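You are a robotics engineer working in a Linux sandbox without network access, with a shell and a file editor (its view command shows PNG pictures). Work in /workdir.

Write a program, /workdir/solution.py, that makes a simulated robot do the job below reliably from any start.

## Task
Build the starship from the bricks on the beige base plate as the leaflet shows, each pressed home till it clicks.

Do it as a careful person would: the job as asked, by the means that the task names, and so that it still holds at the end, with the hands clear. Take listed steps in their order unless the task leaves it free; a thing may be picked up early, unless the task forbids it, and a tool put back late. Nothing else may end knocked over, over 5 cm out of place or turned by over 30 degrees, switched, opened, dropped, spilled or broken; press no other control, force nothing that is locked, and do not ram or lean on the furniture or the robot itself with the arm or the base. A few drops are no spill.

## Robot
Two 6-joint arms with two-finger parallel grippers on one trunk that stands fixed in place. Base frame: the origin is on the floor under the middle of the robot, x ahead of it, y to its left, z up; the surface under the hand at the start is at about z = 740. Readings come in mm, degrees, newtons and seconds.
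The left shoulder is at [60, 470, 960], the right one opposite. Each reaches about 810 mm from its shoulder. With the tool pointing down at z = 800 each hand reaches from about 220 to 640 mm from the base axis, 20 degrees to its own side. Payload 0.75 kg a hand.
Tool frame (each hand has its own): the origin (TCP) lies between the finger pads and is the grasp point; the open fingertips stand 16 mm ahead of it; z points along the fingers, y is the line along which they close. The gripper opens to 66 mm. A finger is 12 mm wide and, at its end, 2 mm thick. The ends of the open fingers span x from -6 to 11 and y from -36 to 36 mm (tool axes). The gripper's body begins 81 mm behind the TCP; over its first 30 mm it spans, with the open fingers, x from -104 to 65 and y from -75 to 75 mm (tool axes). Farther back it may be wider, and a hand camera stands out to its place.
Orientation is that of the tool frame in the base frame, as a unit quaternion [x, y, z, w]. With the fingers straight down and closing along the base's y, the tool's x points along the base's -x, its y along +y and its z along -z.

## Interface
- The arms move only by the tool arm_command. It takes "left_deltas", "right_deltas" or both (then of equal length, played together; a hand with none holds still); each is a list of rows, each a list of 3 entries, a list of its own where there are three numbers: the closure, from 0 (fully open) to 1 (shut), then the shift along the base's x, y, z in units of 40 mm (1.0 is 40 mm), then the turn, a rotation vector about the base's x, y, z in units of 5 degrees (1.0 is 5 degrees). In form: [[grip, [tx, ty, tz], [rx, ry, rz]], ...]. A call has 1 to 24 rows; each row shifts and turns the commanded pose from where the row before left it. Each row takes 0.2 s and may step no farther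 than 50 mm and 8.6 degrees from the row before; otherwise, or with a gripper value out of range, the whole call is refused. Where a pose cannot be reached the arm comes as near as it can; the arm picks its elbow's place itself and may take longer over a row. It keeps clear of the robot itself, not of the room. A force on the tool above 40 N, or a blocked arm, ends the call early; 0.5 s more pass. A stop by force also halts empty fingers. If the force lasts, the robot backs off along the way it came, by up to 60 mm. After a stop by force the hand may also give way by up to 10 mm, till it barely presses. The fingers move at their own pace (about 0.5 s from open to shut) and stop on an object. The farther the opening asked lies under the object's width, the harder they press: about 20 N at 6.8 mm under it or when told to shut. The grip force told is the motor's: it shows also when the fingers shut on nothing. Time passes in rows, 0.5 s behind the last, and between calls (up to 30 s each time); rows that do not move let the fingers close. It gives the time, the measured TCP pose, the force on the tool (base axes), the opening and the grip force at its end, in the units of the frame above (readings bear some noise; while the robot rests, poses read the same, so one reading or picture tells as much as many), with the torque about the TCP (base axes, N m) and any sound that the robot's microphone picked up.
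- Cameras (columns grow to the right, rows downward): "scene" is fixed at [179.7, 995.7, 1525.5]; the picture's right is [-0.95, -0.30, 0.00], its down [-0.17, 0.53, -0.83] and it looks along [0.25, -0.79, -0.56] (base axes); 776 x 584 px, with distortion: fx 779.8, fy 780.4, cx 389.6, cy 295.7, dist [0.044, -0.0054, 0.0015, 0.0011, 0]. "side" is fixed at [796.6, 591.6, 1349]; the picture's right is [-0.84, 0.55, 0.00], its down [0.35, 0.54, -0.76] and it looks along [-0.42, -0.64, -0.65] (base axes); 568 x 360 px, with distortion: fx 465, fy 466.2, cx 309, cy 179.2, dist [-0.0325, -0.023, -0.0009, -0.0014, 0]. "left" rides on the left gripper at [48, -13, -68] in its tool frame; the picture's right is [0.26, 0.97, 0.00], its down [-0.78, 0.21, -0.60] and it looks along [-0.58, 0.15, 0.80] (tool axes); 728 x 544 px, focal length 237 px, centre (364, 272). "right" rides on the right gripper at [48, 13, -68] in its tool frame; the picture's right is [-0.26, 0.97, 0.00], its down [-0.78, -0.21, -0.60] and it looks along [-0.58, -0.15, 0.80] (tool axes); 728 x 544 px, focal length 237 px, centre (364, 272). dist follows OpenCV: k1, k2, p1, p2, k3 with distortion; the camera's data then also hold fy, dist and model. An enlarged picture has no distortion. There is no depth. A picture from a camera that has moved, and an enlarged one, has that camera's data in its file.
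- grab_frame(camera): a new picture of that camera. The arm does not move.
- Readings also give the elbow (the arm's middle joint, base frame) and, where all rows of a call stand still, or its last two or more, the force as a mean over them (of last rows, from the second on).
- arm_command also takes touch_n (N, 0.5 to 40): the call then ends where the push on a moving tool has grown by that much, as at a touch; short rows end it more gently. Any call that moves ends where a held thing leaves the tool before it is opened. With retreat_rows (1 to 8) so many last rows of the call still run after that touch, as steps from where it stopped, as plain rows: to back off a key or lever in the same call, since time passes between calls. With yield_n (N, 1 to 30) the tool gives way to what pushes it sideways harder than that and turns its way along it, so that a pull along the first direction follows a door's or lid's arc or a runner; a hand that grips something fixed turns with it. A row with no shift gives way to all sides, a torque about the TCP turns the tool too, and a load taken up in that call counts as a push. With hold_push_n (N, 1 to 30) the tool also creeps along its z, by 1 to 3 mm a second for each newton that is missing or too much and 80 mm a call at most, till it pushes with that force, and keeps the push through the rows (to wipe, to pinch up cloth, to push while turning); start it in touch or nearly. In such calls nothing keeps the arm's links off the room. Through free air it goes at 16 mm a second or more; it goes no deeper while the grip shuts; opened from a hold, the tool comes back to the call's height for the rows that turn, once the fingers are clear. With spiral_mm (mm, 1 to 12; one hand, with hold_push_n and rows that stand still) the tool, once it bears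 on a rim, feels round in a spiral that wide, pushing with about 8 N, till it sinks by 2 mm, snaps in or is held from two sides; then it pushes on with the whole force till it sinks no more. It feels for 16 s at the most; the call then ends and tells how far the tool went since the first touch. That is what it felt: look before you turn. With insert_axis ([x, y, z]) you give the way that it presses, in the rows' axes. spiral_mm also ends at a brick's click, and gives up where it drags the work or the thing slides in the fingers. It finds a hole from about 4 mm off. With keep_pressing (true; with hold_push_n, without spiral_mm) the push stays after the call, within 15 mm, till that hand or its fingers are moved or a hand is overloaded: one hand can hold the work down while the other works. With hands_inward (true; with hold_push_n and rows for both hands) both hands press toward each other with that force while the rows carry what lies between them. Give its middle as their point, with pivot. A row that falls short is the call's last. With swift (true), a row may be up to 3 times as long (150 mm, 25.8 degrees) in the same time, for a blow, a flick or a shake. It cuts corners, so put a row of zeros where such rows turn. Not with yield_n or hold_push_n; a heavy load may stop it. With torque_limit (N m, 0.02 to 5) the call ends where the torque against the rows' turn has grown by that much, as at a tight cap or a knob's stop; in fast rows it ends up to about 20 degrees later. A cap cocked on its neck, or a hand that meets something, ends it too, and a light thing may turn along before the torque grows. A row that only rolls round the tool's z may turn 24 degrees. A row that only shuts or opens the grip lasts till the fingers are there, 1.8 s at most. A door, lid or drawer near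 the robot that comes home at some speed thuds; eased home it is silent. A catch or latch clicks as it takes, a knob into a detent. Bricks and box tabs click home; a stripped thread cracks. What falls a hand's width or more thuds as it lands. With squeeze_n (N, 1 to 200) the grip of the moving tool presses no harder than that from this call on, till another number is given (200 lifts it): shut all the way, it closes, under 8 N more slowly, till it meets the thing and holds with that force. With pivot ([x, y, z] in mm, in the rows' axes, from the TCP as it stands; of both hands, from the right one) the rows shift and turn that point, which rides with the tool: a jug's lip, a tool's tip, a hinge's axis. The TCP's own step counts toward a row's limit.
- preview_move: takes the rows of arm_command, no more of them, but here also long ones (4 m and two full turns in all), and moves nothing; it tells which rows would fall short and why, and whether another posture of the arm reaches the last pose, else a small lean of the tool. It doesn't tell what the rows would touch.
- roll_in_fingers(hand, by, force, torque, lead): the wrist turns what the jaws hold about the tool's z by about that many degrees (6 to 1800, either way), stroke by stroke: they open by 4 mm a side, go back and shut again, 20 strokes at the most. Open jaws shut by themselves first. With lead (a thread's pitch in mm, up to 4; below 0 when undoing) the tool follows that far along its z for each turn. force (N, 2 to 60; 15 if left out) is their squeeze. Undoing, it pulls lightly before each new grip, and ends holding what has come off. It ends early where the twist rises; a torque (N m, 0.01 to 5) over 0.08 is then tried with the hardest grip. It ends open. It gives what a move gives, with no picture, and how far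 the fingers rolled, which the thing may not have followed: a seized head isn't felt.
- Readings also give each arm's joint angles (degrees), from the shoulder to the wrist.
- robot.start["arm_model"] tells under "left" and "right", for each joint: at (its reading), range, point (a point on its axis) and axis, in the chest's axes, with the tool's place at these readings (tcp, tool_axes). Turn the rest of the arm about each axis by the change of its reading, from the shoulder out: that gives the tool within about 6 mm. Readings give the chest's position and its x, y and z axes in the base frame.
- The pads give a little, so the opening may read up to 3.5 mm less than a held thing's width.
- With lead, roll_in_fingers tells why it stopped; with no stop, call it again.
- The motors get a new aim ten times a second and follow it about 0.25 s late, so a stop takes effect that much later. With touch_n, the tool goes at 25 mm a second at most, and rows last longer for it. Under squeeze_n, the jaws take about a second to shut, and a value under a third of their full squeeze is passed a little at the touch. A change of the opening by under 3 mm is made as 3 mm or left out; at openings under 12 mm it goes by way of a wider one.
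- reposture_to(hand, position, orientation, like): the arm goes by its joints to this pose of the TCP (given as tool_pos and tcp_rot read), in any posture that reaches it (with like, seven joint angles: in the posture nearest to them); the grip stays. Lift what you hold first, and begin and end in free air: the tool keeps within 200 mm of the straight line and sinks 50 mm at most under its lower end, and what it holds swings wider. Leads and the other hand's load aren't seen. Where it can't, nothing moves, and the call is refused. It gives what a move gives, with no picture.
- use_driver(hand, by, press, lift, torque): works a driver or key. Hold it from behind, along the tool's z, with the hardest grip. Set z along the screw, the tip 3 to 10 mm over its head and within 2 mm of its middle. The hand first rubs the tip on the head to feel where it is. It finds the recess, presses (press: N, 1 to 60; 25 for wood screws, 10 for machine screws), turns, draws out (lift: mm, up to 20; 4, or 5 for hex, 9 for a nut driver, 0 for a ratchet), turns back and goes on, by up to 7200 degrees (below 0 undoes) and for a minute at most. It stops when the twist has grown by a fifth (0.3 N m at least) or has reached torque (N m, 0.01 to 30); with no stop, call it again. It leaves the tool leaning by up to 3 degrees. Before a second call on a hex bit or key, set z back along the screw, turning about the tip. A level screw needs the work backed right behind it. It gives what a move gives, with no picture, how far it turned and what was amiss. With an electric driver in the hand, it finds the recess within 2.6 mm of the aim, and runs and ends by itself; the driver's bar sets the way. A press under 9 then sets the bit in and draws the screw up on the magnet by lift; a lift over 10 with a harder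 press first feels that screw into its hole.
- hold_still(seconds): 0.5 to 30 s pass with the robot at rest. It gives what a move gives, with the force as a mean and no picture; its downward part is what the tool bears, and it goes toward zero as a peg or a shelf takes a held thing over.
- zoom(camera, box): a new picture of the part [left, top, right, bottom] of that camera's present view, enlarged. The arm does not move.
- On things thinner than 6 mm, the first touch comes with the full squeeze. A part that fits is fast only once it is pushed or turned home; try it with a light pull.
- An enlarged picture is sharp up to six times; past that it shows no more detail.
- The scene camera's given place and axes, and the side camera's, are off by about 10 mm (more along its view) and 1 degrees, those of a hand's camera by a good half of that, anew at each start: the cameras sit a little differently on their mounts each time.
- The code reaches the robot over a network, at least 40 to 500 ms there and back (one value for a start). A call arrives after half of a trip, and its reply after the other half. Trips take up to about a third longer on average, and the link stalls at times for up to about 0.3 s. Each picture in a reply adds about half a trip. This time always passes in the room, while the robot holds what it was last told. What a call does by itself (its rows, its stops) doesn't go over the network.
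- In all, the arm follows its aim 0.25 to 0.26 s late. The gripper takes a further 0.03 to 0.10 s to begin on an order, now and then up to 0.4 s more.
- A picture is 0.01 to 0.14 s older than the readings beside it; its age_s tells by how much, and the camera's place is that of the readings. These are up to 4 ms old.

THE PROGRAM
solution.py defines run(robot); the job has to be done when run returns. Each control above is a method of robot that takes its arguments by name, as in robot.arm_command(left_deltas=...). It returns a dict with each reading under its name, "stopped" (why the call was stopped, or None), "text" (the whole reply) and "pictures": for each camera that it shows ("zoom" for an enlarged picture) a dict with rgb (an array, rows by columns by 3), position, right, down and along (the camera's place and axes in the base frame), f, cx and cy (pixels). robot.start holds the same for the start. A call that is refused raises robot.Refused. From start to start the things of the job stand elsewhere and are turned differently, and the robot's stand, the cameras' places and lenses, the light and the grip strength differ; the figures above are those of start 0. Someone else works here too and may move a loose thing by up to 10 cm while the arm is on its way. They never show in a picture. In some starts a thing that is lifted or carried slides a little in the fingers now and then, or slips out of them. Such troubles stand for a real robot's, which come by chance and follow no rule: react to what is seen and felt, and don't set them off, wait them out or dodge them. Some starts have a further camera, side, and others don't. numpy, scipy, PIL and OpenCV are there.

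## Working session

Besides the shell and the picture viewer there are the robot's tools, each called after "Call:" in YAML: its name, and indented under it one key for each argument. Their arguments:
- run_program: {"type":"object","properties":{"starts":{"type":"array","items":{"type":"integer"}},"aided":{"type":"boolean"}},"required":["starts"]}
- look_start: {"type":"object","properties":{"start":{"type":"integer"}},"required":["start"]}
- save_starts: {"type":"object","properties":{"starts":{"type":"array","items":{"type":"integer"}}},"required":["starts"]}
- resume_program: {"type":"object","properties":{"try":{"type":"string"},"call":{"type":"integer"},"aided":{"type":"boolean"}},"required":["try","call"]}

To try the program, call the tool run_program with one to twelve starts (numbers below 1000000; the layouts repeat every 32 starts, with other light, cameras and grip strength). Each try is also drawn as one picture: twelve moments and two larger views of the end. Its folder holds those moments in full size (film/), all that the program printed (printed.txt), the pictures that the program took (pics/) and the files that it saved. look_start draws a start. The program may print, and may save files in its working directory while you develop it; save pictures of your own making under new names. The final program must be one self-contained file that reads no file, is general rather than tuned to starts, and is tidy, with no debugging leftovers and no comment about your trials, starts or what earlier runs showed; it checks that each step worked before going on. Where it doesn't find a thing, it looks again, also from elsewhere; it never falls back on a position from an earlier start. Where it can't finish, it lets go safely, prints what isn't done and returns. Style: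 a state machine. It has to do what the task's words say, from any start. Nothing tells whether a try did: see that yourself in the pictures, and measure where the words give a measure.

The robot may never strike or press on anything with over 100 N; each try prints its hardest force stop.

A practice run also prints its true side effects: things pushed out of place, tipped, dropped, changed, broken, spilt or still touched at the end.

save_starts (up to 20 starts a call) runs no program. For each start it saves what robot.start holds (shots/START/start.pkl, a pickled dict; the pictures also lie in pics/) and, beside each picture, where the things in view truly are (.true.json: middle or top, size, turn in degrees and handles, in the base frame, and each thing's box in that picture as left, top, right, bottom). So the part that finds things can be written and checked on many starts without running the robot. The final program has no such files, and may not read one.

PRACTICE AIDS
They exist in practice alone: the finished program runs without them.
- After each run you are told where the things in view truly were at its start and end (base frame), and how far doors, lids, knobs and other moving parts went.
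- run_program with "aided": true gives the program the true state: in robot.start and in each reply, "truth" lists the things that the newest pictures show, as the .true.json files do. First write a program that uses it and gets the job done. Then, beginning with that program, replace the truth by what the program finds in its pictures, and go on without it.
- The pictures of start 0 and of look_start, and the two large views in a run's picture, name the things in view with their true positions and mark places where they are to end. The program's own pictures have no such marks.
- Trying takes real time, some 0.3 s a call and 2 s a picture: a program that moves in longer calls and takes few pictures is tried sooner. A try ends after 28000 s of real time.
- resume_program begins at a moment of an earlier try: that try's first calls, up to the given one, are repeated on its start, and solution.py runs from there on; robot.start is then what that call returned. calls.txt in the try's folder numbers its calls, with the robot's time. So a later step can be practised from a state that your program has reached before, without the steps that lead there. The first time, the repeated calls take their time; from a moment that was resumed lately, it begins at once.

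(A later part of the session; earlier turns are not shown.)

```bash
cd /workdir; head -qn1 runs/025_start*/log.txt; tail -qn 1 runs/025_start*/log.txt; sed -n '/heading.*cell/,$p' runs/025_start6/log.txt | cut -c1-150
```

```text
[0] started 15:38:07
[0] started 15:38:05
[0] started 15:38:07
[249] {'reposture_to': 6, 'reposture_to#': 6, 'arm_command': 1101, 'arm_command#': 130, 'zoom': 174, 'zoom#': 113} cpu 48 16:00:14
[233] {'reposture_to': 5, 'reposture_to#': 6, 'arm_command': 971, 'arm_command#': 121, 'zoom': 94, 'zoom#': 106} cpu 70 15:57:03
[114] {'reposture_to': 6, 'reposture_to#': 6, 'arm_command': 336, 'arm_command#': 59, 'zoom': 57, 'zoom#': 49} cpu 24 15:45:08
[51] heading 2.2696134545508104 cell 1.9695600372779487 bearing 46.3707053418641
[53] PECK     off [0.31 0.58 2.  ] rot [-0.7  1.  -0.3] low 1.64 plate [-0.1 -0.4  0.1] pl 0.79 0.98  Fz 6.6 
[55]   shift  off [1.31 1.3  1.67] rot [-0.5  0.7  0.3] low 1.41 plate [-1.3 -3.5 -0.2] pl 0.81 0.97  Fz 8.5 
[57]   shift  off [2.15 2.36 1.73] rot [-0.7  0.5 -0.2] low 1.50 plate [-1.7 -1.9  0.1] pl 0.80 0.98  Fz 8.8 
[59] PECK     off [ 0.05 -0.48  1.64] rot [ 0.7 -0.1  0.1] low 1.53 plate [-0.   0.   0.1] pl 0.80 0.98  Fz 7.0 
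[61]   pure   off [0.06 0.05 1.2 ] rot [ 0.8 -0.4  0.1] low 0.99 plate [1.2 0.7 0.2] pl 0.80 0.98  Fz 6.5 
[61] ENGAGED
[63] pry8     off [0.03 0.01 1.7 ] rot [ 8.1 -0.1 -0.1] low 0.55 plate [0.8 0.3 0.3] pl 0.79 0.98  Fz -2.0 
[65] lift     off [-0.31 -0.1   2.08] rot [ 7.   0.9 -0.6] low 0.88 plate [-0.3  1.   7.5] pl 0.80 0.98  Fz -3.3 
[67] back     off [-0.25  0.06  2.73] rot [ 2.5  0.3 -0.4] low 2.30 plate [-1.7  0.1  1.8] pl 0.61 0.64  Fz 1.0 
[69] pry14    off [0.08 0.05 1.82] rot [11.7 -0.9  0.1] low -0.04 plate [ 1.4 -1.4  0.4] pl 0.79 0.97  Fz -3.4 
[71] lift     off [-0.19 -0.09  2.08] rot [10.7 -0.1 -0.4] low 0.59 plate [0.4 0.  7.5] pl 0.79 0.98  Fz -4.0 
[73] back     off [-0.14 -0.07  1.77] rot [ 6.9 -0.2 -0.4] low 0.79 plate [-1.  -1.2  5.2] pl 0.79 0.97  Fz 0.2 
[75] pry20    off [ 0.88 -1.28  2.15] rot [21.5 -1.   0.1] low -1.01 plate [0. 0. 0.] pl 0.15 0.06  Fz -3.1 LOST
[77] lift     off [ 0.65 -2.16 10.31] rot [21.4 -0.6  0.1] low 7.26 plate [0. 0. 0.] pl 0.15 0.24  Fz -3.0 LOST
[79] PECK     off [48.01  0.26  2.87] rot [-5.  -0.   0.1] low 2.18 plate [-50.5  -3.2  -6.6] pl 0.78 0.52  Fz 1.4 
[83] TILT     off [0.72 1.29 1.57] rot [-7.  -2.   0.7] low 0.07 plate [0. 0. 0.] pl 0.10 0.04  Fz 6.6 LOST
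[84]    push 3.0 F [0.1, 2.2, 0.5]
[85]  drag    off [0.16 0.62 1.58] rot [-7.  -2.   0.7] low 0.07 plate [0. 0. 0.] pl 0.17 0.13  Fz 0.5 LOST
[87]  twist   off [-0.81 -1.98  2.26] rot [-7.3 -1.6  0.4] low 0.83 plate [0. 0. 0.] pl 0.08 0.07  Fz 0.0 LOST
[89]    hold True 0.71 [ 0.3  0.1 -0.6  1.5  2.5  0.6] w 14.4 32.8
[89]  level   off [-40.29   0.01   1.16] rot [-1.2  2.3 -0.3] low 0.35 plate [39.3 -1.2  0.5] pl 0.60 0.30  Fz -1.3 
[91] PECK     off [1.17 0.52 1.01] rot [ 1.6 -2.4  0.6] low 0.13 plate [0. 0. 0.] pl 0.21 0.57  Fz 7.9 LOST
[93]   shift  off [ 1.55 -0.99  0.19] rot [ 1.4 -2.6  0.1] low -0.73 plate [0. 0. 0.] pl 0.14 0.11  Fz 8.3 LOST
[95]   shift  off [-0.1   0.44  0.15] rot [ 0.8 -1.6  0.3] low -0.40 plate [0. 0. 0.] pl 0.22 0.27  Fz 8.0 LOST
[95] ENGAGED
[97] pry-8    off [0.33 0.28 0.2 ] rot [-7.2 -0.9  0. ] low -1.04 plate [0. 0. 0.] pl 0.15 0.08  Fz 3.1 LOST
[99] lift     off [-39.73  -0.22   1.85] rot [-8.5 -0.4  0.6] low 0.59 plate [38.5 -0.1  0.9] pl 0.51 0.24  Fz -3.5 
[101] back     off [-48.16   0.     0.98] rot [ 0.   2.1 -0.2] low 0.39 plate [46.6  2.2 -0.5] pl 0.85 0.90  Fz 4.8 
[103] pry-14   off [-46.8  -24.45  -0.59] rot [-14.3   3.1  -1.4] low -3.34 plate [20.6  3.9  4.9] pl 0.46 0.91  Fz 5.6 
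[105] lift     off [-51.68  16.79   4.7 ] rot [-10.2  -0.3   0.8] low 3.23 plate [  5.4 -42.2  -5.9] pl 0.57 0.54  Fz -3.6 
[107] PECK     off [-2.23 -2.38 -0.08] rot [-1.1  2.  -0.7] low -0.79 plate [0. 0. 0.] pl 0.08 0.07  Fz 2.4 LOST
[109] PECK     off [-40.07   0.13   1.16] rot [-1.3  0.9 -0.8] low 0.74 plate [40.9 -0.1 -0.6] pl 0.51 0.31  Fz 3.0 
[113] TILT     off [-23.8   -1.74   2.86] rot [9.7 1.5 8.4] low 1.29 plate [22.1 -4.6  0.1] pl 0.76 0.10  Fz 8.2 
[114]    push 3.0 F [11.0, 7.1, 4.9]
[115]  drag    off [-23.86  -1.72   2.81] rot [9.5 1.7 8.9] low 1.24 plate [-2.9 -2.4  0.1] pl 0.79 0.86  Fz 4.9 
[117]  twist   off [-4.53  3.61 10.84] rot [ 12.8 -10.2   7.8] low 6.18 plate [24.6 -0.5 -0.5] pl 0.76 0.45  Fz 0.2 
[119]  level   off [-15.63 -25.77   4.06] rot [1.  0.5 1.9] low 3.78 plate [-32.7  -8.   -0.5] pl 0.72 0.42  Fz -2.0 
[121] PECK     off [-20.57 -20.51   1.62] rot [-0.   0.2  0.1] low 1.57 plate [0.7 0.5 0. ] pl 0.79 0.03  Fz 6.6 
[123] PECK     off [ -8.62 -18.94   1.74] rot [-0.2  0.7  2.1] low 1.53 plate [-9.8 -1.8 -0.1] pl 0.78 0.77  Fz 6.2 
[125] PECK     off [-11.25 -15.46   1.67] rot [0.5 0.1 0.6] low 1.58 plate [-0.8 -0.6 -0. ] pl 0.81 0.95  Fz 6.1 
[129] TILT     off [-26.64 -30.57   3.2 ] rot [-7.6  4.2  1.5] low 0.98 plate [-8.8 -8.3 -0.4] pl 0.65 0.03  Fz 8.4 
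[130]    push 3.0 F [9.7, 7.7, 5.8]
[131]  drag    off [-34.66 -38.72   3.27] rot [-7.4  4.1  2.1] low 1.09 plate [2.4 0.7 0.3] pl 0.81 0.87  Fz 5.8 
[133]  twist   off [ 18.92 -38.67   4.01] rot [ 0.8 -2.4 -0.6] low 3.23 plate [ 3.5 -1.1  0.2] pl 0.76 0.60  Fz 1.3 
[135]  level   off [  8.32 -40.73   2.13] rot [-0.7 -0.4 -9.8] low 1.92 plate [ 0.9 -8.4  0.2] pl 0.77 0.86  Fz 2.0 
[137] PECK     off [-4.   -5.95  1.84] rot [-0.3  0.7  0.8] low 1.62 plate [-0.6  0.3 -0. ] pl 0.80 0.92  Fz 7.8 
[139] PECK     off [-2.17 -7.06  1.65] rot [0.3 0.3 1. ] low 1.54 plate [-1.4  1.9 -0.1] pl 0.80 0.94  Fz 8.8 
[141] PECK     off [-2.96 -3.71  1.73] rot [-0.4  0.3 -2.1] low 1.58 plate [-2.1 -2.7  0.1] pl 0.80 0.92  Fz 7.2 
[143] PECK     off [-3.03 -5.81  1.98] rot [-1.1  1.2  1.5] low 1.49 plate [-2.1 -0.5  0. ] pl 0.80 0.94  Fz 7.4 
[145] PECK     off [-2.21 -4.26  1.97] rot [ 0.4 -0.7  1.3] low 1.72 plate [-1.4 -1.1  0. ] pl 0.80 0.93  Fz 8.0 
[147] PECK     off [-3.67 -5.31  1.65] rot [-0.1  0.2 -0.6] low 1.57 plate [-0.6 -0.5  0. ] pl 0.80 0.89  Fz 6.7 
[149] PECK     off [-3.75 -5.63  1.83] rot [-1.   0.9 -1.2] low 1.45 plate [-1.2 -0.7  0.2] pl 0.81 0.95  Fz 6.6 
[151] PECK     off [-3.35 -3.52  1.98] rot [ 0.5 -0.8  1.2] low 1.70 plate [-0.9 -0.  -0.2] pl 0.81 0.98  Fz 6.9 
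[153] PECK     off [-5.98 -3.98  1.66] rot [-0.1  0.2 -2.4] low 1.58 plate [ 0.6 -1.2  0.2] pl 0.81 0.93  Fz 7.1 
[155] PECK     off [-5.38 -5.52  1.61] rot [ 0.1  0.6 -1.5] low 1.45 plate [ 1.8  1.  -0.2] pl 0.80 0.90  Fz 8.7 
[157] PECK     off [-2.04 -4.08  1.63] rot [-0.1  0.3  2. ] low 1.53 plate [-2.3 -1.3  0. ] pl 0.80 0.94  Fz 5.0 
[159] PECK     off [-3.14 -5.19  1.76] rot [-0.7  0.3 -0.4] low 1.59 plate [-1.6 -1.   0.1] pl 0.80 0.93  Fz 7.0 
[161] PECK     off [-5.1  -6.07  1.89] rot [-0.9  1.1 -0.6] low 1.45 plate [0.1 1.1 0.1] pl 0.80 0.91  Fz 6.7 
[163] PECK     off [-7.93 -7.97  1.34] rot [ 0.3 -0.8 -0.1] low 1.08 plate [3.5 3.  0.1] pl 0.81 0.97  Fz 7.3 
[165] PECK     off [-7.92 -7.98  1.24] rot [-0.9  0.1 -0.1] low 1.09 plate [ 2.   2.4 -0.3] pl 0.80 0.98  Fz 7.0 
[167] PECK     off [-8.1  -8.04  1.35] rot [-0.6  0.8 -0.4] low 1.04 plate [ 2.2  4.6 -0.1] pl 0.79 0.81  Fz 6.4 
[169] PECK     off [-7.94 -7.98  1.26] rot [-0.2 -0.  -0.1] low 1.22 plate [ 2.5  2.6 -0. ] pl 0.80 0.97  Fz 7.1 
[171] PECK     off [-7.95 -7.98  1.26] rot [-1.   0.  -0.1] low 1.11 plate [-1.2  1.7  1.2] pl 0.80 0.97  Fz -1.0 
[173] PECK     off [-7.95 -8.07  1.17] rot [-0.5  1.1 -0.4] low 0.78 plate [-1.2  2.6 -1.2] pl 0.79 0.83  Fz 6.9 
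[175] PECK     off [-7.96 -7.97  1.26] rot [ 0.5  0.4 -0.1] low 1.09 plate [ 1.3  3.4 -0.1] pl 0.80 0.97  Fz 6.1 
[177] PECK     off [-8.09 -7.99  2.05] rot [-1.8 -0.4 -0.3] low 1.69 plate [-1.7  2.3  2.5] pl 0.60 0.34  Fz -0.7 
[179] PECK     off [-7.99 -8.06  1.06] rot [-0.6  1.  -0.2] low 0.69 plate [-2.9  3.8  0.3] pl 0.79 0.82  Fz -0.7 
[181] PECK     off [-7.83 -8.07  0.19] rot [0.6 1.3 0.1] low -0.27 plate [ 0.2  3.  -2. ] pl 0.56 0.79  Fz 3.6 
[183] PECK     off [-7.4  -4.55  6.57] rot [0.  0.1 0.2] low 6.55 plate [0. 0. 0.] pl 0.09 0.04  Fz -0.5 LOST
[185] PECK     off [-8.03 -8.06  0.25] rot [ 1.2  2.4 -0.3] low -0.59 plate [-4.2  1.5 -0.7] pl 0.62 0.64  Fz 9.1 
[187] PECK     off [-7.94 -7.97  0.7 ] rot [ 1.2  0.2 -0.1] low 0.48 plate [ 1.1  4.  -0.5] pl 0.80 0.97  Fz 5.5 
[189] PECK     off [-7.94 -7.97  0.69] rot [ 0.9  0.2 -0.1] low 0.51 plate [-0.1  0.7  4.3] pl 0.79 0.97  Fz -0.5 
[191] PECK     off [-8.28 -7.99  0.96] rot [-2.1  1.7 -0.6] low 0.21 plate [-5.5  0.1 -4.4] pl 0.78 0.81  Fz 2.8 
[193] PECK     off [-7.94 -7.97  0.55] rot [ 0.  -0.3 -0.1] low 0.47 plate [1.9 4.3 0.1] pl 0.79 0.97  Fz 4.6 
[195] PECK     off [-7.96 -8.    0.43] rot [-0.5  0.7 -0.2] low 0.16 plate [-1.4  1.5 -0.1] pl 0.79 0.98  Fz 5.7 
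[197] PECK     off [ -8.06 -16.03  -0.59] rot [2.6 1.9 0.4] low -1.48 plate [ 0.1 11.7 10.4] pl 0.43 0.44  Fz 0.9 
[199] PECK     off [-7.94 -7.99  0.36] rot [-1.4  0.1 -0.1] low 0.13 plate [-8.9 -1.2 -7.2] pl 0.79 0.86  Fz 1.7 
[201] PECK     off [-7.84 -8.08 -0.72] rot [-2.7  1.2 -0. ] low -1.44 plate [-0.5  4.5 -1.1] pl 0.51 0.82  Fz 4.8 
[203] PECK     off [-8.19 -7.94  0.52] rot [ 0.3  0.6 -0.4] low 0.31 plate [ 0.1  4.8 -1.3] pl 0.77 0.72  Fz 4.7 
[205] PECK     off [-7.91 -7.98  0.24] rot [ 0.3 -0.4 -0.1] low 0.11 plate [1.9 4.4 0.1] pl 0.79 0.97  Fz 5.8 
[207] PECK     off [-7.94 -7.97  0.2 ] rot [-0.2  0.4 -0.1] low 0.06 plate [-4.9  1.1 -0.1] pl 0.80 0.96  Fz 6.2 
[209] PECK     off [-8.23 -8.16  1.25] rot [-1.7  1.5 -0.2] low 0.58 plate [-1.8  2.4  1.4] pl 0.60 0.60  Fz 1.1 
[210]      HEARD click
[211] PECK     off [-7.96 -7.98 -0.02] rot [ 0.2  0.3 -0.1] low -0.13 plate [ 0.3  2.6 -1. ] pl 0.79 0.97  Fz 6.4 
[213] PECK     off [-7.86 -7.98  0.7 ] rot [-1.2 -1.4 -0. ] low 0.14 plate [-2.7  2.3  1.6] pl 0.56 0.47  Fz -1.0 
[215] PECK     off [-8.   -8.   -0.07] rot [-0.2  0.9 -0.1] low -0.35 plate [-4.6  4.  -2.2] pl 0.78 0.74  Fz 9.3 
[217] PECK     off [-7.08 -2.5   8.71] rot [ 0.3 -0.3  0.4] low 8.57 plate [0. 0. 0.] pl 0.14 0.11  Fz 0.2 LOST
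[219] PECK     off [-15.93  -7.98  -0.09] rot [-0.   0.4 -0.1] low -0.19 plate [3.8 3.6 0.2] pl 0.74 0.28  Fz 5.7 
[221] PECK     off [-7.72 -7.9  -1.3 ] rot [ 0.9  0.5 -0.2] low -1.57 plate [-13.6  -1.7  -1.2] pl 0.57 0.57  Fz 6.2 
[222]      HEARD pop
[223] PECK     off [-7.94 -7.98  0.02] rot [-0.9  0.4 -0.1] low -0.21 plate [ 0.1  2.9 -1. ] pl 0.78 0.97  Fz 8.4 
[224]      HEARD click
[225] PECK     off [-7.95 -7.98  0.02] rot [-0.4  0.2 -0.2] low -0.08 plate [0.9 5.1 0.1] pl 0.79 0.98  Fz 8.3 
[227] PECK     off [-7.99 -7.98 -0.04] rot [-0.1  0.7 -0.1] low -0.26 plate [-4.7  1.2  6.5] pl 0.78 0.81  Fz 0.0 
[229] PECK     off [-7.95 -8.    0.01] rot [-0.7  0.4 -0.2] low -0.19 plate [-3.9  3.4 -6.3] pl 0.79 0.84  Fz 5.4 
[231] PECK     off [-7.07 -1.    6.94] rot [ 0.6 -0.6  0.1] low 6.70 plate [0. 0. 0.] pl 0.10 0.06  Fz 2.5 LOST
[231] correction [-0.1  0.2]
[232]      HEARD pop
[233] built 0 t=400 real=1137 grasp=1 missed=0 set_down=0 dropped=0 search=0 land=0 rub=0 press=0 tamp=0 stop=0
[233] {'reposture_to': 5, 'reposture_to#': 6, 'arm_command': 971, 'arm_command#': 121, 'zoom': 94, 'zoom#': 106} cpu 70 15:57:03
```

```bash
cd /workdir; sed -n '/heading.*cell/,$p' runs/025_start7/log.txt | cut -c1-130 | head -42; echo; sed -n '/heading.*cell/,$p' runs/025_start13/log.txt | cut -c1-130 | head -44
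```

```text
[50] heading 1.7566633443093105 cell -178.14768332925914 bearing 46.63744741223022
[52] PECK     off [-0.08  1.61  2.24] rot [-1.1 -1.1  0.5] low 1.80 plate [-1.4 -1.4 -0.3] pl 0.71 0.97  Fz 6.1 
[54]   shift  off [-1.01  0.63  1.85] rot [-0.3 -1.  -0.4] low 1.54 plate [-0.3  0.1 -0.1] pl 0.74 0.99  Fz 6.5 
[56]   shift  off [-3.06  3.21  1.81] rot [ 0.  -0.7 -0.2] low 1.60 plate [1.3 1.2 0.1] pl 0.76 0.98  Fz 11.3 
[58] PECK     off [-2.56  0.47  1.88] rot [ 0.1 -0.7 -0.1] low 1.68 plate [-0.2  0.2 -0.1] pl 0.74 0.99  Fz 7.6 
[60] PECK     off [0.16 0.01 1.51] rot [-0.1 -0.2 -0.1] low 1.44 plate [-1.9 -1.6  0.1] pl 0.74 0.98  Fz 8.7 
[62]    hold True 0.73 [ 0.4  0.  -0.7  0.3  0.6  0.5] w 14.8 21.1
[62]   shift  off [ 0.13 -0.    1.32] rot [ 0.1 -0.5  0.2] low 1.18 plate [-1.9  3.1 -0.2] pl 0.73 0.98  Fz 10.7 
[62] ENGAGED
[64] pry8     off [ 0.15 -0.    1.57] rot [ 7.5  0.  -0.1] low 0.53 plate [-1.8 -1.8 -0. ] pl 0.74 0.99  Fz 5.6 
[66] lift     off [0.44 0.14 1.84] rot [ 8.5 -1.1 -0.4] low 0.37 plate [-0.7 -1.7  9. ] pl 0.74 0.95  Fz -2.2 
[68] back     off [0.39 0.   1.59] rot [ 1.8  0.2 -0.1] low 1.28 plate [-3.   0.8  1.5] pl 0.72 0.96  Fz -2.6 
[70] pry14    off [ 0.17 -0.08  1.89] rot [10.8  0.1 -0. ] low 0.38 plate [-2.1  0.1 -2.8] pl 0.74 0.98  Fz 3.8 
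[72] lift     off [ 0.29 -0.06  2.01] rot [11.7 -0.7 -0. ] low 0.23 plate [1.3 2.3 2.8] pl 0.71 0.96  Fz -3.8 
[74] back     off [ 0.37 -0.    1.5 ] rot [-0.  -0.5 -0. ] low 1.36 plate [-1.4 -0.6 -0.8] pl 0.73 0.96  Fz 0.6 
[76] pry20    off [ 0.86 -0.11  4.1 ] rot [17.2 -0.1  0.4] low 1.73 plate [ 5.2  8.2 -0.4] pl 0.74 0.97  Fz 2.7 
[78] lift     off [0.5  1.69 6.56] rot [16.3 -1.6  0.2] low 3.89 plate [0.6 1.2 0. ] pl 0.72 0.97  Fz -2.8 
[82] TILT     off [0.15 0.01 1.94] rot [-10.5   0.4   0.1] low 0.39 plate [-0.9 -0.6 -0.1] pl 0.72 0.98  Fz 8.9 
[83]    push 3.0 F [3.1, 2.9, 8.5]
[84]  drag    off [0.15 0.06 1.94] rot [-11.7   0.1   0. ] low 0.32 plate [-1.9 -3.2  0.2] pl 0.73 0.96  Fz 8.5 
[86]  twist   off [ 0.17 -0.02  2.12] rot [-13.4  -0.    0.4] low 0.27 plate [-5.2 -6.1  0.9] pl 0.73 0.96  Fz 1.0 
[88]  level   off [0.41 0.09 0.6 ] rot [-1.2  1.1  0.2] low 0.14 plate [-2.4 -1.9 -0.6] pl 0.55 0.68  Fz 6.3 
[88] ENGAGED
[90] pry-8    off [ 0.13 -0.06  1.47] rot [-10.   -0.5   0.3] low -0.03 plate [-2.1 -2.3 -0.4] pl 0.72 0.96  Fz 2.4 
[92] lift     off [0.51 0.   1.89] rot [-11.2  -1.6   0.3] low -0.07 plate [1.1 0.1 0.5] pl 0.70 0.95  Fz -2.3 
[94] back     off [0.45 0.05 1.09] rot [-2.3 -0.4 -0.1] low 0.68 plate [-2.  -0.8 -1.1] pl 0.73 0.89  Fz 8.5 
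[96] pry-14   off [0.18 0.06 2.28] rot [-14.9  -0.2   0.2] low 0.20 plate [-1.9 -2.1  0.2] pl 0.72 0.89  Fz 2.7 
[98] lift     off [0.41 0.26 2.35] rot [-15.4  -1.6   0.2] low -0.17 plate [2.2 1.4 0.1] pl 0.70 0.86  Fz -2.5 
[100] back     off [0.4  1.02 2.18] rot [-2.5  0.8 -0. ] low 1.62 plate [-1.8 -2.5 -0.9] pl 0.58 0.63  Fz 8.3 
[102] pry-20   off [0.27 1.04 3.55] rot [-22.7   0.    2.6] low 0.36 plate [-3.1 -2.7 -0.3] pl 0.70 0.80  Fz 1.3 
[104] lift     off [0.48 1.1  4.2 ] rot [-24.7  -0.6   3.2] low 0.87 plate [1.3 0.7 0.3] pl 0.67 0.76  Fz -2.7 
[106] back     off [0.46 1.26 2.35] rot [-1.3  0.3  0. ] low 2.07 plate [-1.4 -3.7 -1.2] pl 0.72 0.79  Fz 8.0 
[108] pry-20   off [0.15 1.23 3.58] rot [-22.9   0.7   1. ] low 0.25 plate [-2.9 -2.6  0.4] pl 0.70 0.82  Fz 1.2 
[110] lift     off [0.45 1.29 4.21] rot [-24.7   0.1   1.4] low 0.80 plate [ 1.8 -0.2 -0. ] pl 0.68 0.85  Fz -2.7 
[112] back     off [0.5  1.   2.35] rot [-0.9  0.3  0.1] low 2.13 plate [-1.3 -3.5 -1.2] pl 0.70 0.78  Fz 8.8 
[112] correction [ 1.1 -1.4]
[114] built 0 t=187 real=421 grasp=1 missed=0 set_down=0 dropped=0 search=0 land=0 rub=0 press=0 tamp=0 stop=0
[114] {'reposture_to': 6, 'reposture_to#': 6, 'arm_command': 336, 'arm_command#': 59, 'zoom': 57, 'zoom#': 49} cpu 24 15:45:08

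[53] heading 77.7977483067161 cell 78.65875036745643 bearing 45.72380047220154
[55] PECK     off [ 1.53 -1.74  2.1 ] rot [ 0.8  0.8 -0.4] low 1.77 plate [ 0.9 -0.6 -0.2] pl 0.73 0.83  Fz 5.0 
[57] PECK     off [ 0.86 -2.12  2.08] rot [-0.4 -0.8 -0.1] low 1.80 plate [ 0.2 -0.3 -0. ] pl 0.77 0.98  Fz 6.9 
[59] PECK     off [-0.   -0.88  1.89] rot [-0.1  0.1 -0.3] low 1.86 plate [ 0.5  0.1 -0.1] pl 0.76 0.98  Fz 8.5 
[61]   shift  off [1.16 1.46 1.69] rot [0.2 0.7 0. ] low 1.48 plate [-2.2  1.1 -0.1] pl 0.77 0.99  Fz 7.2 
[63]   shift  off [2.72 0.78 1.85] rot [ 0.   0.9 -0.2] low 1.60 plate [-4.5  1.5  0.1] pl 0.77 0.99  Fz 5.7 
[67] TILT     off [0.05 1.35 2.15] rot [-8.  -0.5 -0. ] low 0.92 plate [ 0.2 -0.1  0.5] pl 0.76 0.96  Fz 7.5 
[68]    push 3.0 F [-5.0, -4.7, 0.5]
[69]  drag    off [-0.29 -0.42  2.59] rot [-7.5 -0.6 -0.3] low 1.38 plate [-0.8 -0.7  0. ] pl 0.77 0.96  Fz 0.5 
[71]  twist   off [ 0.   -2.82  2.84] rot [-7.8 -1.8 -0.1] low 1.26 plate [-0.6 -0.7  0.1] pl 0.76 0.98  Fz 2.3 
[73]    hold True 0.64 [ 0.5  0.1 -0.8  0.6  2.5  0.4] w 14.9 21.5
[73]  level   off [ 0.72 -2.93  2.19] rot [-0.4  2.1 -0.6] low 1.55 plate [ 1.8 -1.5 -0.5] pl 0.74 0.85  Fz 4.1 
[75] PECK     off [0.7  0.88 2.23] rot [ 0.1 -1.   0.1] low 1.93 plate [ 0.2 -0.4 -0.2] pl 0.76 0.98  Fz 7.0 
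[77]   shift  off [2.79 2.5  1.76] rot [0.3 0.7 0.1] low 1.53 plate [-3.6  0.8  0. ] pl 0.76 0.99  Fz 4.6 
[79] PECK     off [0.61 1.37 1.94] rot [ 0.2 -0.2 -0. ] low 1.84 plate [-0.6 -0.2  0. ] pl 0.76 0.97  Fz 6.2 
[81]   pure   off [1.75 1.18 1.77] rot [-0.1  0.8  0.1] low 1.54 plate [-0.4 -0.2  0.1] pl 0.77 0.99  Fz 4.9 
[83]    hold True 0.61 [ 0.5  0.2 -0.9  0.8  1.5  0.3] w 14.9 20.8
[83] PECK     off [-1.63  0.12  2.52] rot [-1.   1.4 -0.6] low 2.01 plate [ 0.5 -0.2  0.1] pl 0.75 0.83  Fz 5.7 
[85]    hold True 0.68 [-0.5 -0.2  0.8 -0.6 -1.1 -0.1] w 14.9 21.3
[85]   shift  off [-0.86  0.1   1.87] rot [-0.6  0.   0.3] low 1.77 plate [ 1.5 -0.4 -0. ] pl 0.76 0.96  Fz 5.6 
[87]   shift  off [-0.1   0.06  1.39] rot [-0.4 -0.3  0.2] low 1.27 plate [1.  0.  0.1] pl 0.76 0.98  Fz 4.3 
[91] TILT     off [-0.06  0.06  1.87] rot [ 8.3 -0.1  0.2] low 0.68 plate [-0.4 -1.7 -0.6] pl 0.77 0.98  Fz 5.8 
[92]    push 3.0 F [-4.3, -3.6, 1.2]
[93]  drag    off [-0.    0.08  1.79] rot [ 8.4 -0.1  0.3] low 0.59 plate [-0.2 -0.   0. ] pl 0.76 0.95  Fz 1.2 
[95]  twist   off [-0.15  0.07  1.74] rot [8.6 0.7 0.2] low 0.37 plate [-1.4  2.8  0.1] pl 0.76 0.97  Fz 2.0 
[97]    hold True 0.63 [ 0.4  0.1 -0.6  0.2  0.9  0.4] w 14.9 21.2
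[97]  level   off [-0.68  0.13  1.85] rot [-0.1  0.3 -0.4] low 1.76 plate [ 3.  -2.5  0.5] pl 0.76 0.86  Fz -0.7 
[99]    hold True 0.70 [-0.4 -0.1  0.7 -0.2 -0.9 -0.3] w 14.9 21.0
[99]   pure   off [-0.09  0.05  1.32] rot [-0.4 -0.4 -0. ] low 1.17 plate [-0.1  2.   0.4] pl 0.76 0.98  Fz -1.5 
[99] ENGAGED
[101] pry8     off [-0.11  0.09  1.66] rot [ 8.  -0.1  0.3] low 0.54 plate [ 3.1 -1.  -0.9] pl 0.77 0.96  Fz 3.3 
[103] lift     off [-0.54  0.41  2.05] rot [8.9 0.8 0.7] low 0.61 plate [ 1.3 -2.2  5.7] pl 0.65 0.52  Fz -4.0 
[105]    hold True 0.61 [ 0.4  0.1 -0.7  1.4  0.6  0.4] w 14.9 20.6
[105] back     off [-0.9   0.15  2.16] rot [ 0.3  0.6 -0.4] low 1.95 plate [ 2.4 -2.1  1. ] pl 0.76 0.86  Fz -2.7 
[107]    hold True 0.74 [-0.6 -0.2  1.  -1.  -1.6 -0.5] w 14.9 21.2
[107] pry14    off [0.01 0.03 2.19] rot [12.6 -1.9  0.4] low -0.07 plate [ 3.2 -0.7 -2.7] pl 0.75 0.94  Fz 2.2 
[109] lift     off [-0.21  0.12  2.33] rot [13.1 -1.2  0.5] low 0.20 plate [ 2.1 -2.3  9.1] pl 0.77 0.94  Fz -1.9 
[111] back     off [-0.54  0.14  2.15] rot [ 3.4  0.2 -0. ] low 1.61 plate [ 2.1 -1.   3.2] pl 0.76 0.85  Fz -3.1 
[113]    hold True 0.75 [-0.4 -0.1  0.6 -0.1 -0.8 -0.2] w 14.9 20.6
[113] pry20    off [ 1.9  -1.43  3.2 ] rot [15.9 -0.6  0.1] low 0.86 plate [-1.  -0.7 -4.8] pl 0.76 0.89  Fz 1.9 
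[115] lift     off [ 3.19 -3.24 12.42] rot [16.1 -0.   0.5] low 10.19 plate [-0.  -0.1 -0. ] pl 0.72 0.74  Fz -1.8 
[117] PECK     off [-0.71  0.95  1.92] rot [-0.4 -0.6 -0.3] low 1.69 plate [ 1.1 -1.   0.5] pl 0.76 0.96  Fz 6.1 
[119]   shift  off [0.41 0.06 1.04] rot [ 0.  -2.1  0.7] low 0.46 plate [-0.5  0.2  0.4] pl 0.75 0.98  Fz 8.3 
[119] ENGAGED
```

```bash
cd /workdir; sed -n 1,200p dev/exp6.py | cut -c1-170 | sed -n 38,78p; for r in 014_start6 015_start6; do echo == $r; cut -c1-160 runs/$r/log.txt | grep -v -E "calib|camera" | sed -n 12,40p; done
```

```text
        log('==== tilt', tilts[0]); got = pick(a, t, tilts[0])
        if got is None: a.glide(shifted(a.tool, [0, 0, 60])); continue
        shape, held = got; n += 1; done.add(t['name'])
        if held[0, 0] > 0: cell = cell @ pose(turn(Z * 180))
        side = 0.25 * turn(Z * (a.chain.bearing(plate[:3, 3]) + 90)) @ X
        goal = lambda lift: shifted(plate @ shifted(cell, [0, 0, 1.7 + lift]) @ inverse(held), side * lift)
        a.swing(goal(90)); a.glide(goal(40))
        held, plate = observe(a, shape, held, plate, parts, cell, 'high', 65)
        RT = turn(-Z * a.chain.bearing(plate[:3, 3]))
        for attempt in range(7):
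            point = apply(held, [0, 0, -HEIGHT / 2])
            a.glide(goal(24), stride=6, pause=1)
            m0 = a.miss(goal(24), point)
            carry(a, a.miss(goal(14), point)[:3]); m1 = a.miss(goal(14), point)
            carry(a, a.miss(goal(5), point)[:3]); m2 = a.miss(goal(5), point)
            at = a.tool
            log('  miss', RT @ m0[:3], RT @ m1[:3], RT @ m2[:3], 'rot', m0[3:], m2[3:])
            held, plate, off = watch(a, shape, held, plate, parts, cell, 'hover')
            point = apply(held, [0, 0, -HEIGHT / 2])
            carry(a, apply(goal(-3), point) - apply(at, point))
            held, plate, off = watch(a, shape, held, plate, parts, cell, 'LAND')
            if attempt >= 3 and np.linalg.norm(off[:2]) < 0.35: break
            if attempt == 6: break
            a.push([0, 0, 0], point); a.glide(goal(32), learn=False, stride=6, pause=0)
            held, plate, off = watch(a, shape, held, plate, parts, cell, 'top')
        for F in (10, 14, 18, 22, 26, 30, 34):
            if np.linalg.norm(off[:2]) > 0.5: break
            a.push([0, 0, -F], point); click = 'click' in a.reply['text']
            old = held
            held, plate, off = watch(a, shape, held, plate, parts, cell, 'push%d' % F)
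            if click or np.linalg.norm(difference(old, held)[:3]) > 1: break
        where = a.tool @ held
        a.push([0, 0, 0], point); a.move_fingers(26)
        a.glide(shifted(a.tool, [0, 0, 40]), learn=False)
        TAG[0] = 'after'; p = a.look(apply(plate @ cell, box_corners([-35, -35, -5], [35, 35, 5])))
        f = fit_pose(p, [(shape, np.eye(4))], where, [3] * 3 + [4] * 3, [2, 1.2, .8, .5, .4, .3])
        g = search_plate(p, parts, plate, 12, [(shape, f.pose, 1.0)]); plate = g.pose
        p.meta.update(shape=shape.form + str(shape.length), fit=f.pose, plate=plate)
        log('  after %.2f %.2f' % (f.share, g.share), difference(inverse(plate) @ f.pose, cell))
        parts.append((shape, cell))
        a.send([[0, 0, 30, 0, 0, 0]] * 2)
== 014_start6
== 015_start6
[37] view 0.72 0.79 [-0.37 -2.92 -0.49  0.82 -0.93 -0.24] mis [2.3  1.77 1.64 1.1  0.79 4.7  0.89 1.84] [ 0.13  0.17  0.09 -1.73 -1.06 -3.67] t 0.3 0.1
[40] view 0.8 0.97 [-1.01 -1.48  1.49  0.15 -0.54 -0.22] mis [2.33 1.83 1.64 1.28 0.85 5.3  1.33 1.09 1.34] [ 0.2   0.42 -0.36 -1.76 -0.61 -3.37] t 0.3 0.1
[43] view 0.74 0.97 [-0.07  0.41 -0.87 -0.55  0.18  0.  ] mis [2.33 1.83 1.64 1.28 0.85 5.1  1.11 1.19 1.82 1.64] [ 0.16  0.39 -0.34 -1.72 -0.69 -3.47] t 0.3 0.
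[44] plate [467.91 -43.33 752.2 ] 1.6200282250576248 [462.0, -41.0, 751.0] 2.0
[44] ==== tilt 5
[47] brick dark grey two-by-four brick share 0.76 0.76 [ 6.47 -2.22 -0.59] tilt 1.4 t 0.1
[50]   settle [1.7 0.8] [ 0.63 -0.03  0.64  0.1   0.06  0.03]
[51]   gripped F [0.1, -0.8, -0.9] M [0.12, -0.11, 0.02] w 14.8 33.5 t 58.3
[55]   high 0.83 0.59 slip [ 0.08 -0.08  1.6 ] plate [-31.83  -1.21   0.36  -0.76] off [25.13  9.21 42.41 -0.59 -2.2  -0.1 ] F [0.4, 1.5, 2.0]
[58]   miss [-1.99 -0.61 -4.45] [-2.03 -1.56 -7.27] [-2.37 -0.5  -9.09] rot [-0.44  0.43 -0.01] [-1.66  1.54 -0.3 ]
[59]   hover  0.82 0.85 slip 0.1 pl [-0.03 -0.23] off [ 2.53  1.44 15.84] rot [ 1.84  0.57 -0.32] Fz 1.4
[61]   LAND   0.78 0.81 slip 0.1 pl [-0.28  0.22] off [ 1.16 -1.05  2.  ] rot [ 1.98  0.5  -0.13] Fz 2.0
[64]   top    0.81 0.87 slip 0.1 pl [ 0.41 -0.15] off [-0.95  7.37 33.36] rot [ 0.11  0.07 -0.14] Fz -2.7
[67]   miss [-0.23  0.08  0.38] [-2.22  0.37 -2.53] [0.36 0.32 0.19] rot [-0.03  0.06 -0.01] [-0.31  0.24 -0.05]
[68]   hover  0.79 0.81 slip 0.1 pl [-0.44  0.13] off [-0.07  1.04  6.45] rot [ 0.17 -0.31  0.18] Fz 2.7
[70]   LAND   0.75 0.79 slip 0.0 pl [ 0.68 -0.04] off [0.64 0.26 1.8 ] rot [ 0.67 -0.41  0.38] Fz 9.2
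[73]   top    0.81 0.85 slip 0.2 pl [ 0.17 -0.41] off [-1.39  7.33 32.47] rot [-0.5   0.32  0.13] Fz -3.3
[76]   miss [-0.39 -0.02  0.49] [1.23 0.18 0.61] [ 3.27 -0.34  2.54] rot [ 0.02  0.04 -0.06] [ 0.52 -0.55  0.25]
[77]   hover  0.77 0.79 slip 0.2 pl [-0.14  0.06] off [-3.09  1.15  4.06] rot [-0.66  0.49 -0.15] Fz 1.3
[79]   LAND   0.74 0.80 slip 0.1 pl [ 2.92 -0.6 ] off [-2.61  0.95  1.41] rot [-0.41  0.44 -0.08] Fz 4.4
[82]   top    0.82 0.87 slip 0.3 pl [ 0.4  -0.08] off [-1.43  7.88 34.01] rot [ 0.24  0.2  -0.12] Fz -3.3
[85]   miss [ 1.94 -1.04  2.27] [-0.18  1.43 -0.31] [-1.76 -0.69 -1.8 ] rot [ 0.35 -0.41 -0.02] [ 0.14 -0.19  0.13]
[86]   hover  0.80 0.82 slip 0.0 pl [-0.13 -0.01] off [1.99 1.67 8.93] rot [-0.21  0.15 -0.07] Fz 1.9
[88]   LAND   0.79 0.80 slip 0.0 pl [-0.34 -0.  ] off [ 2.81 -1.04  1.86] rot [ 0.4  -0.22 -0.02] Fz 5.6
[91]   top    0.82 0.86 slip 0.0 pl [ 0.54 -0.  ] off [ 2.14  7.34 37.06] rot [ 0.32 -0.55 -0.1 ] Fz -2.7
[94]   miss [-0.43 -0.73  0.38] [-0.31  0.79 -1.6 ] [-0.73 -0.12 -0.49] rot [-0.18 -0.1   0.  ] [-0.25 -0.04 -0.07]
[95]   hover  0.80 0.81 slip 0.0 pl [-0.26 -0.25] off [0.74 1.41 7.44] rot [0.39 0.16 0.04] Fz 2.8
[97]   LAND   0.76 0.80 slip 0.0 pl [0.21 0.01] off [-0.33 -0.68  1.61] rot [ 0.56 -0.04  0.19] Fz 6.4
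[100]   top    0.80 0.86 slip 0.1 pl [ 0.36 -0.05] off [-0.25  7.6  34.15] rot [0.3  0.16 0.01] Fz -4.2
```

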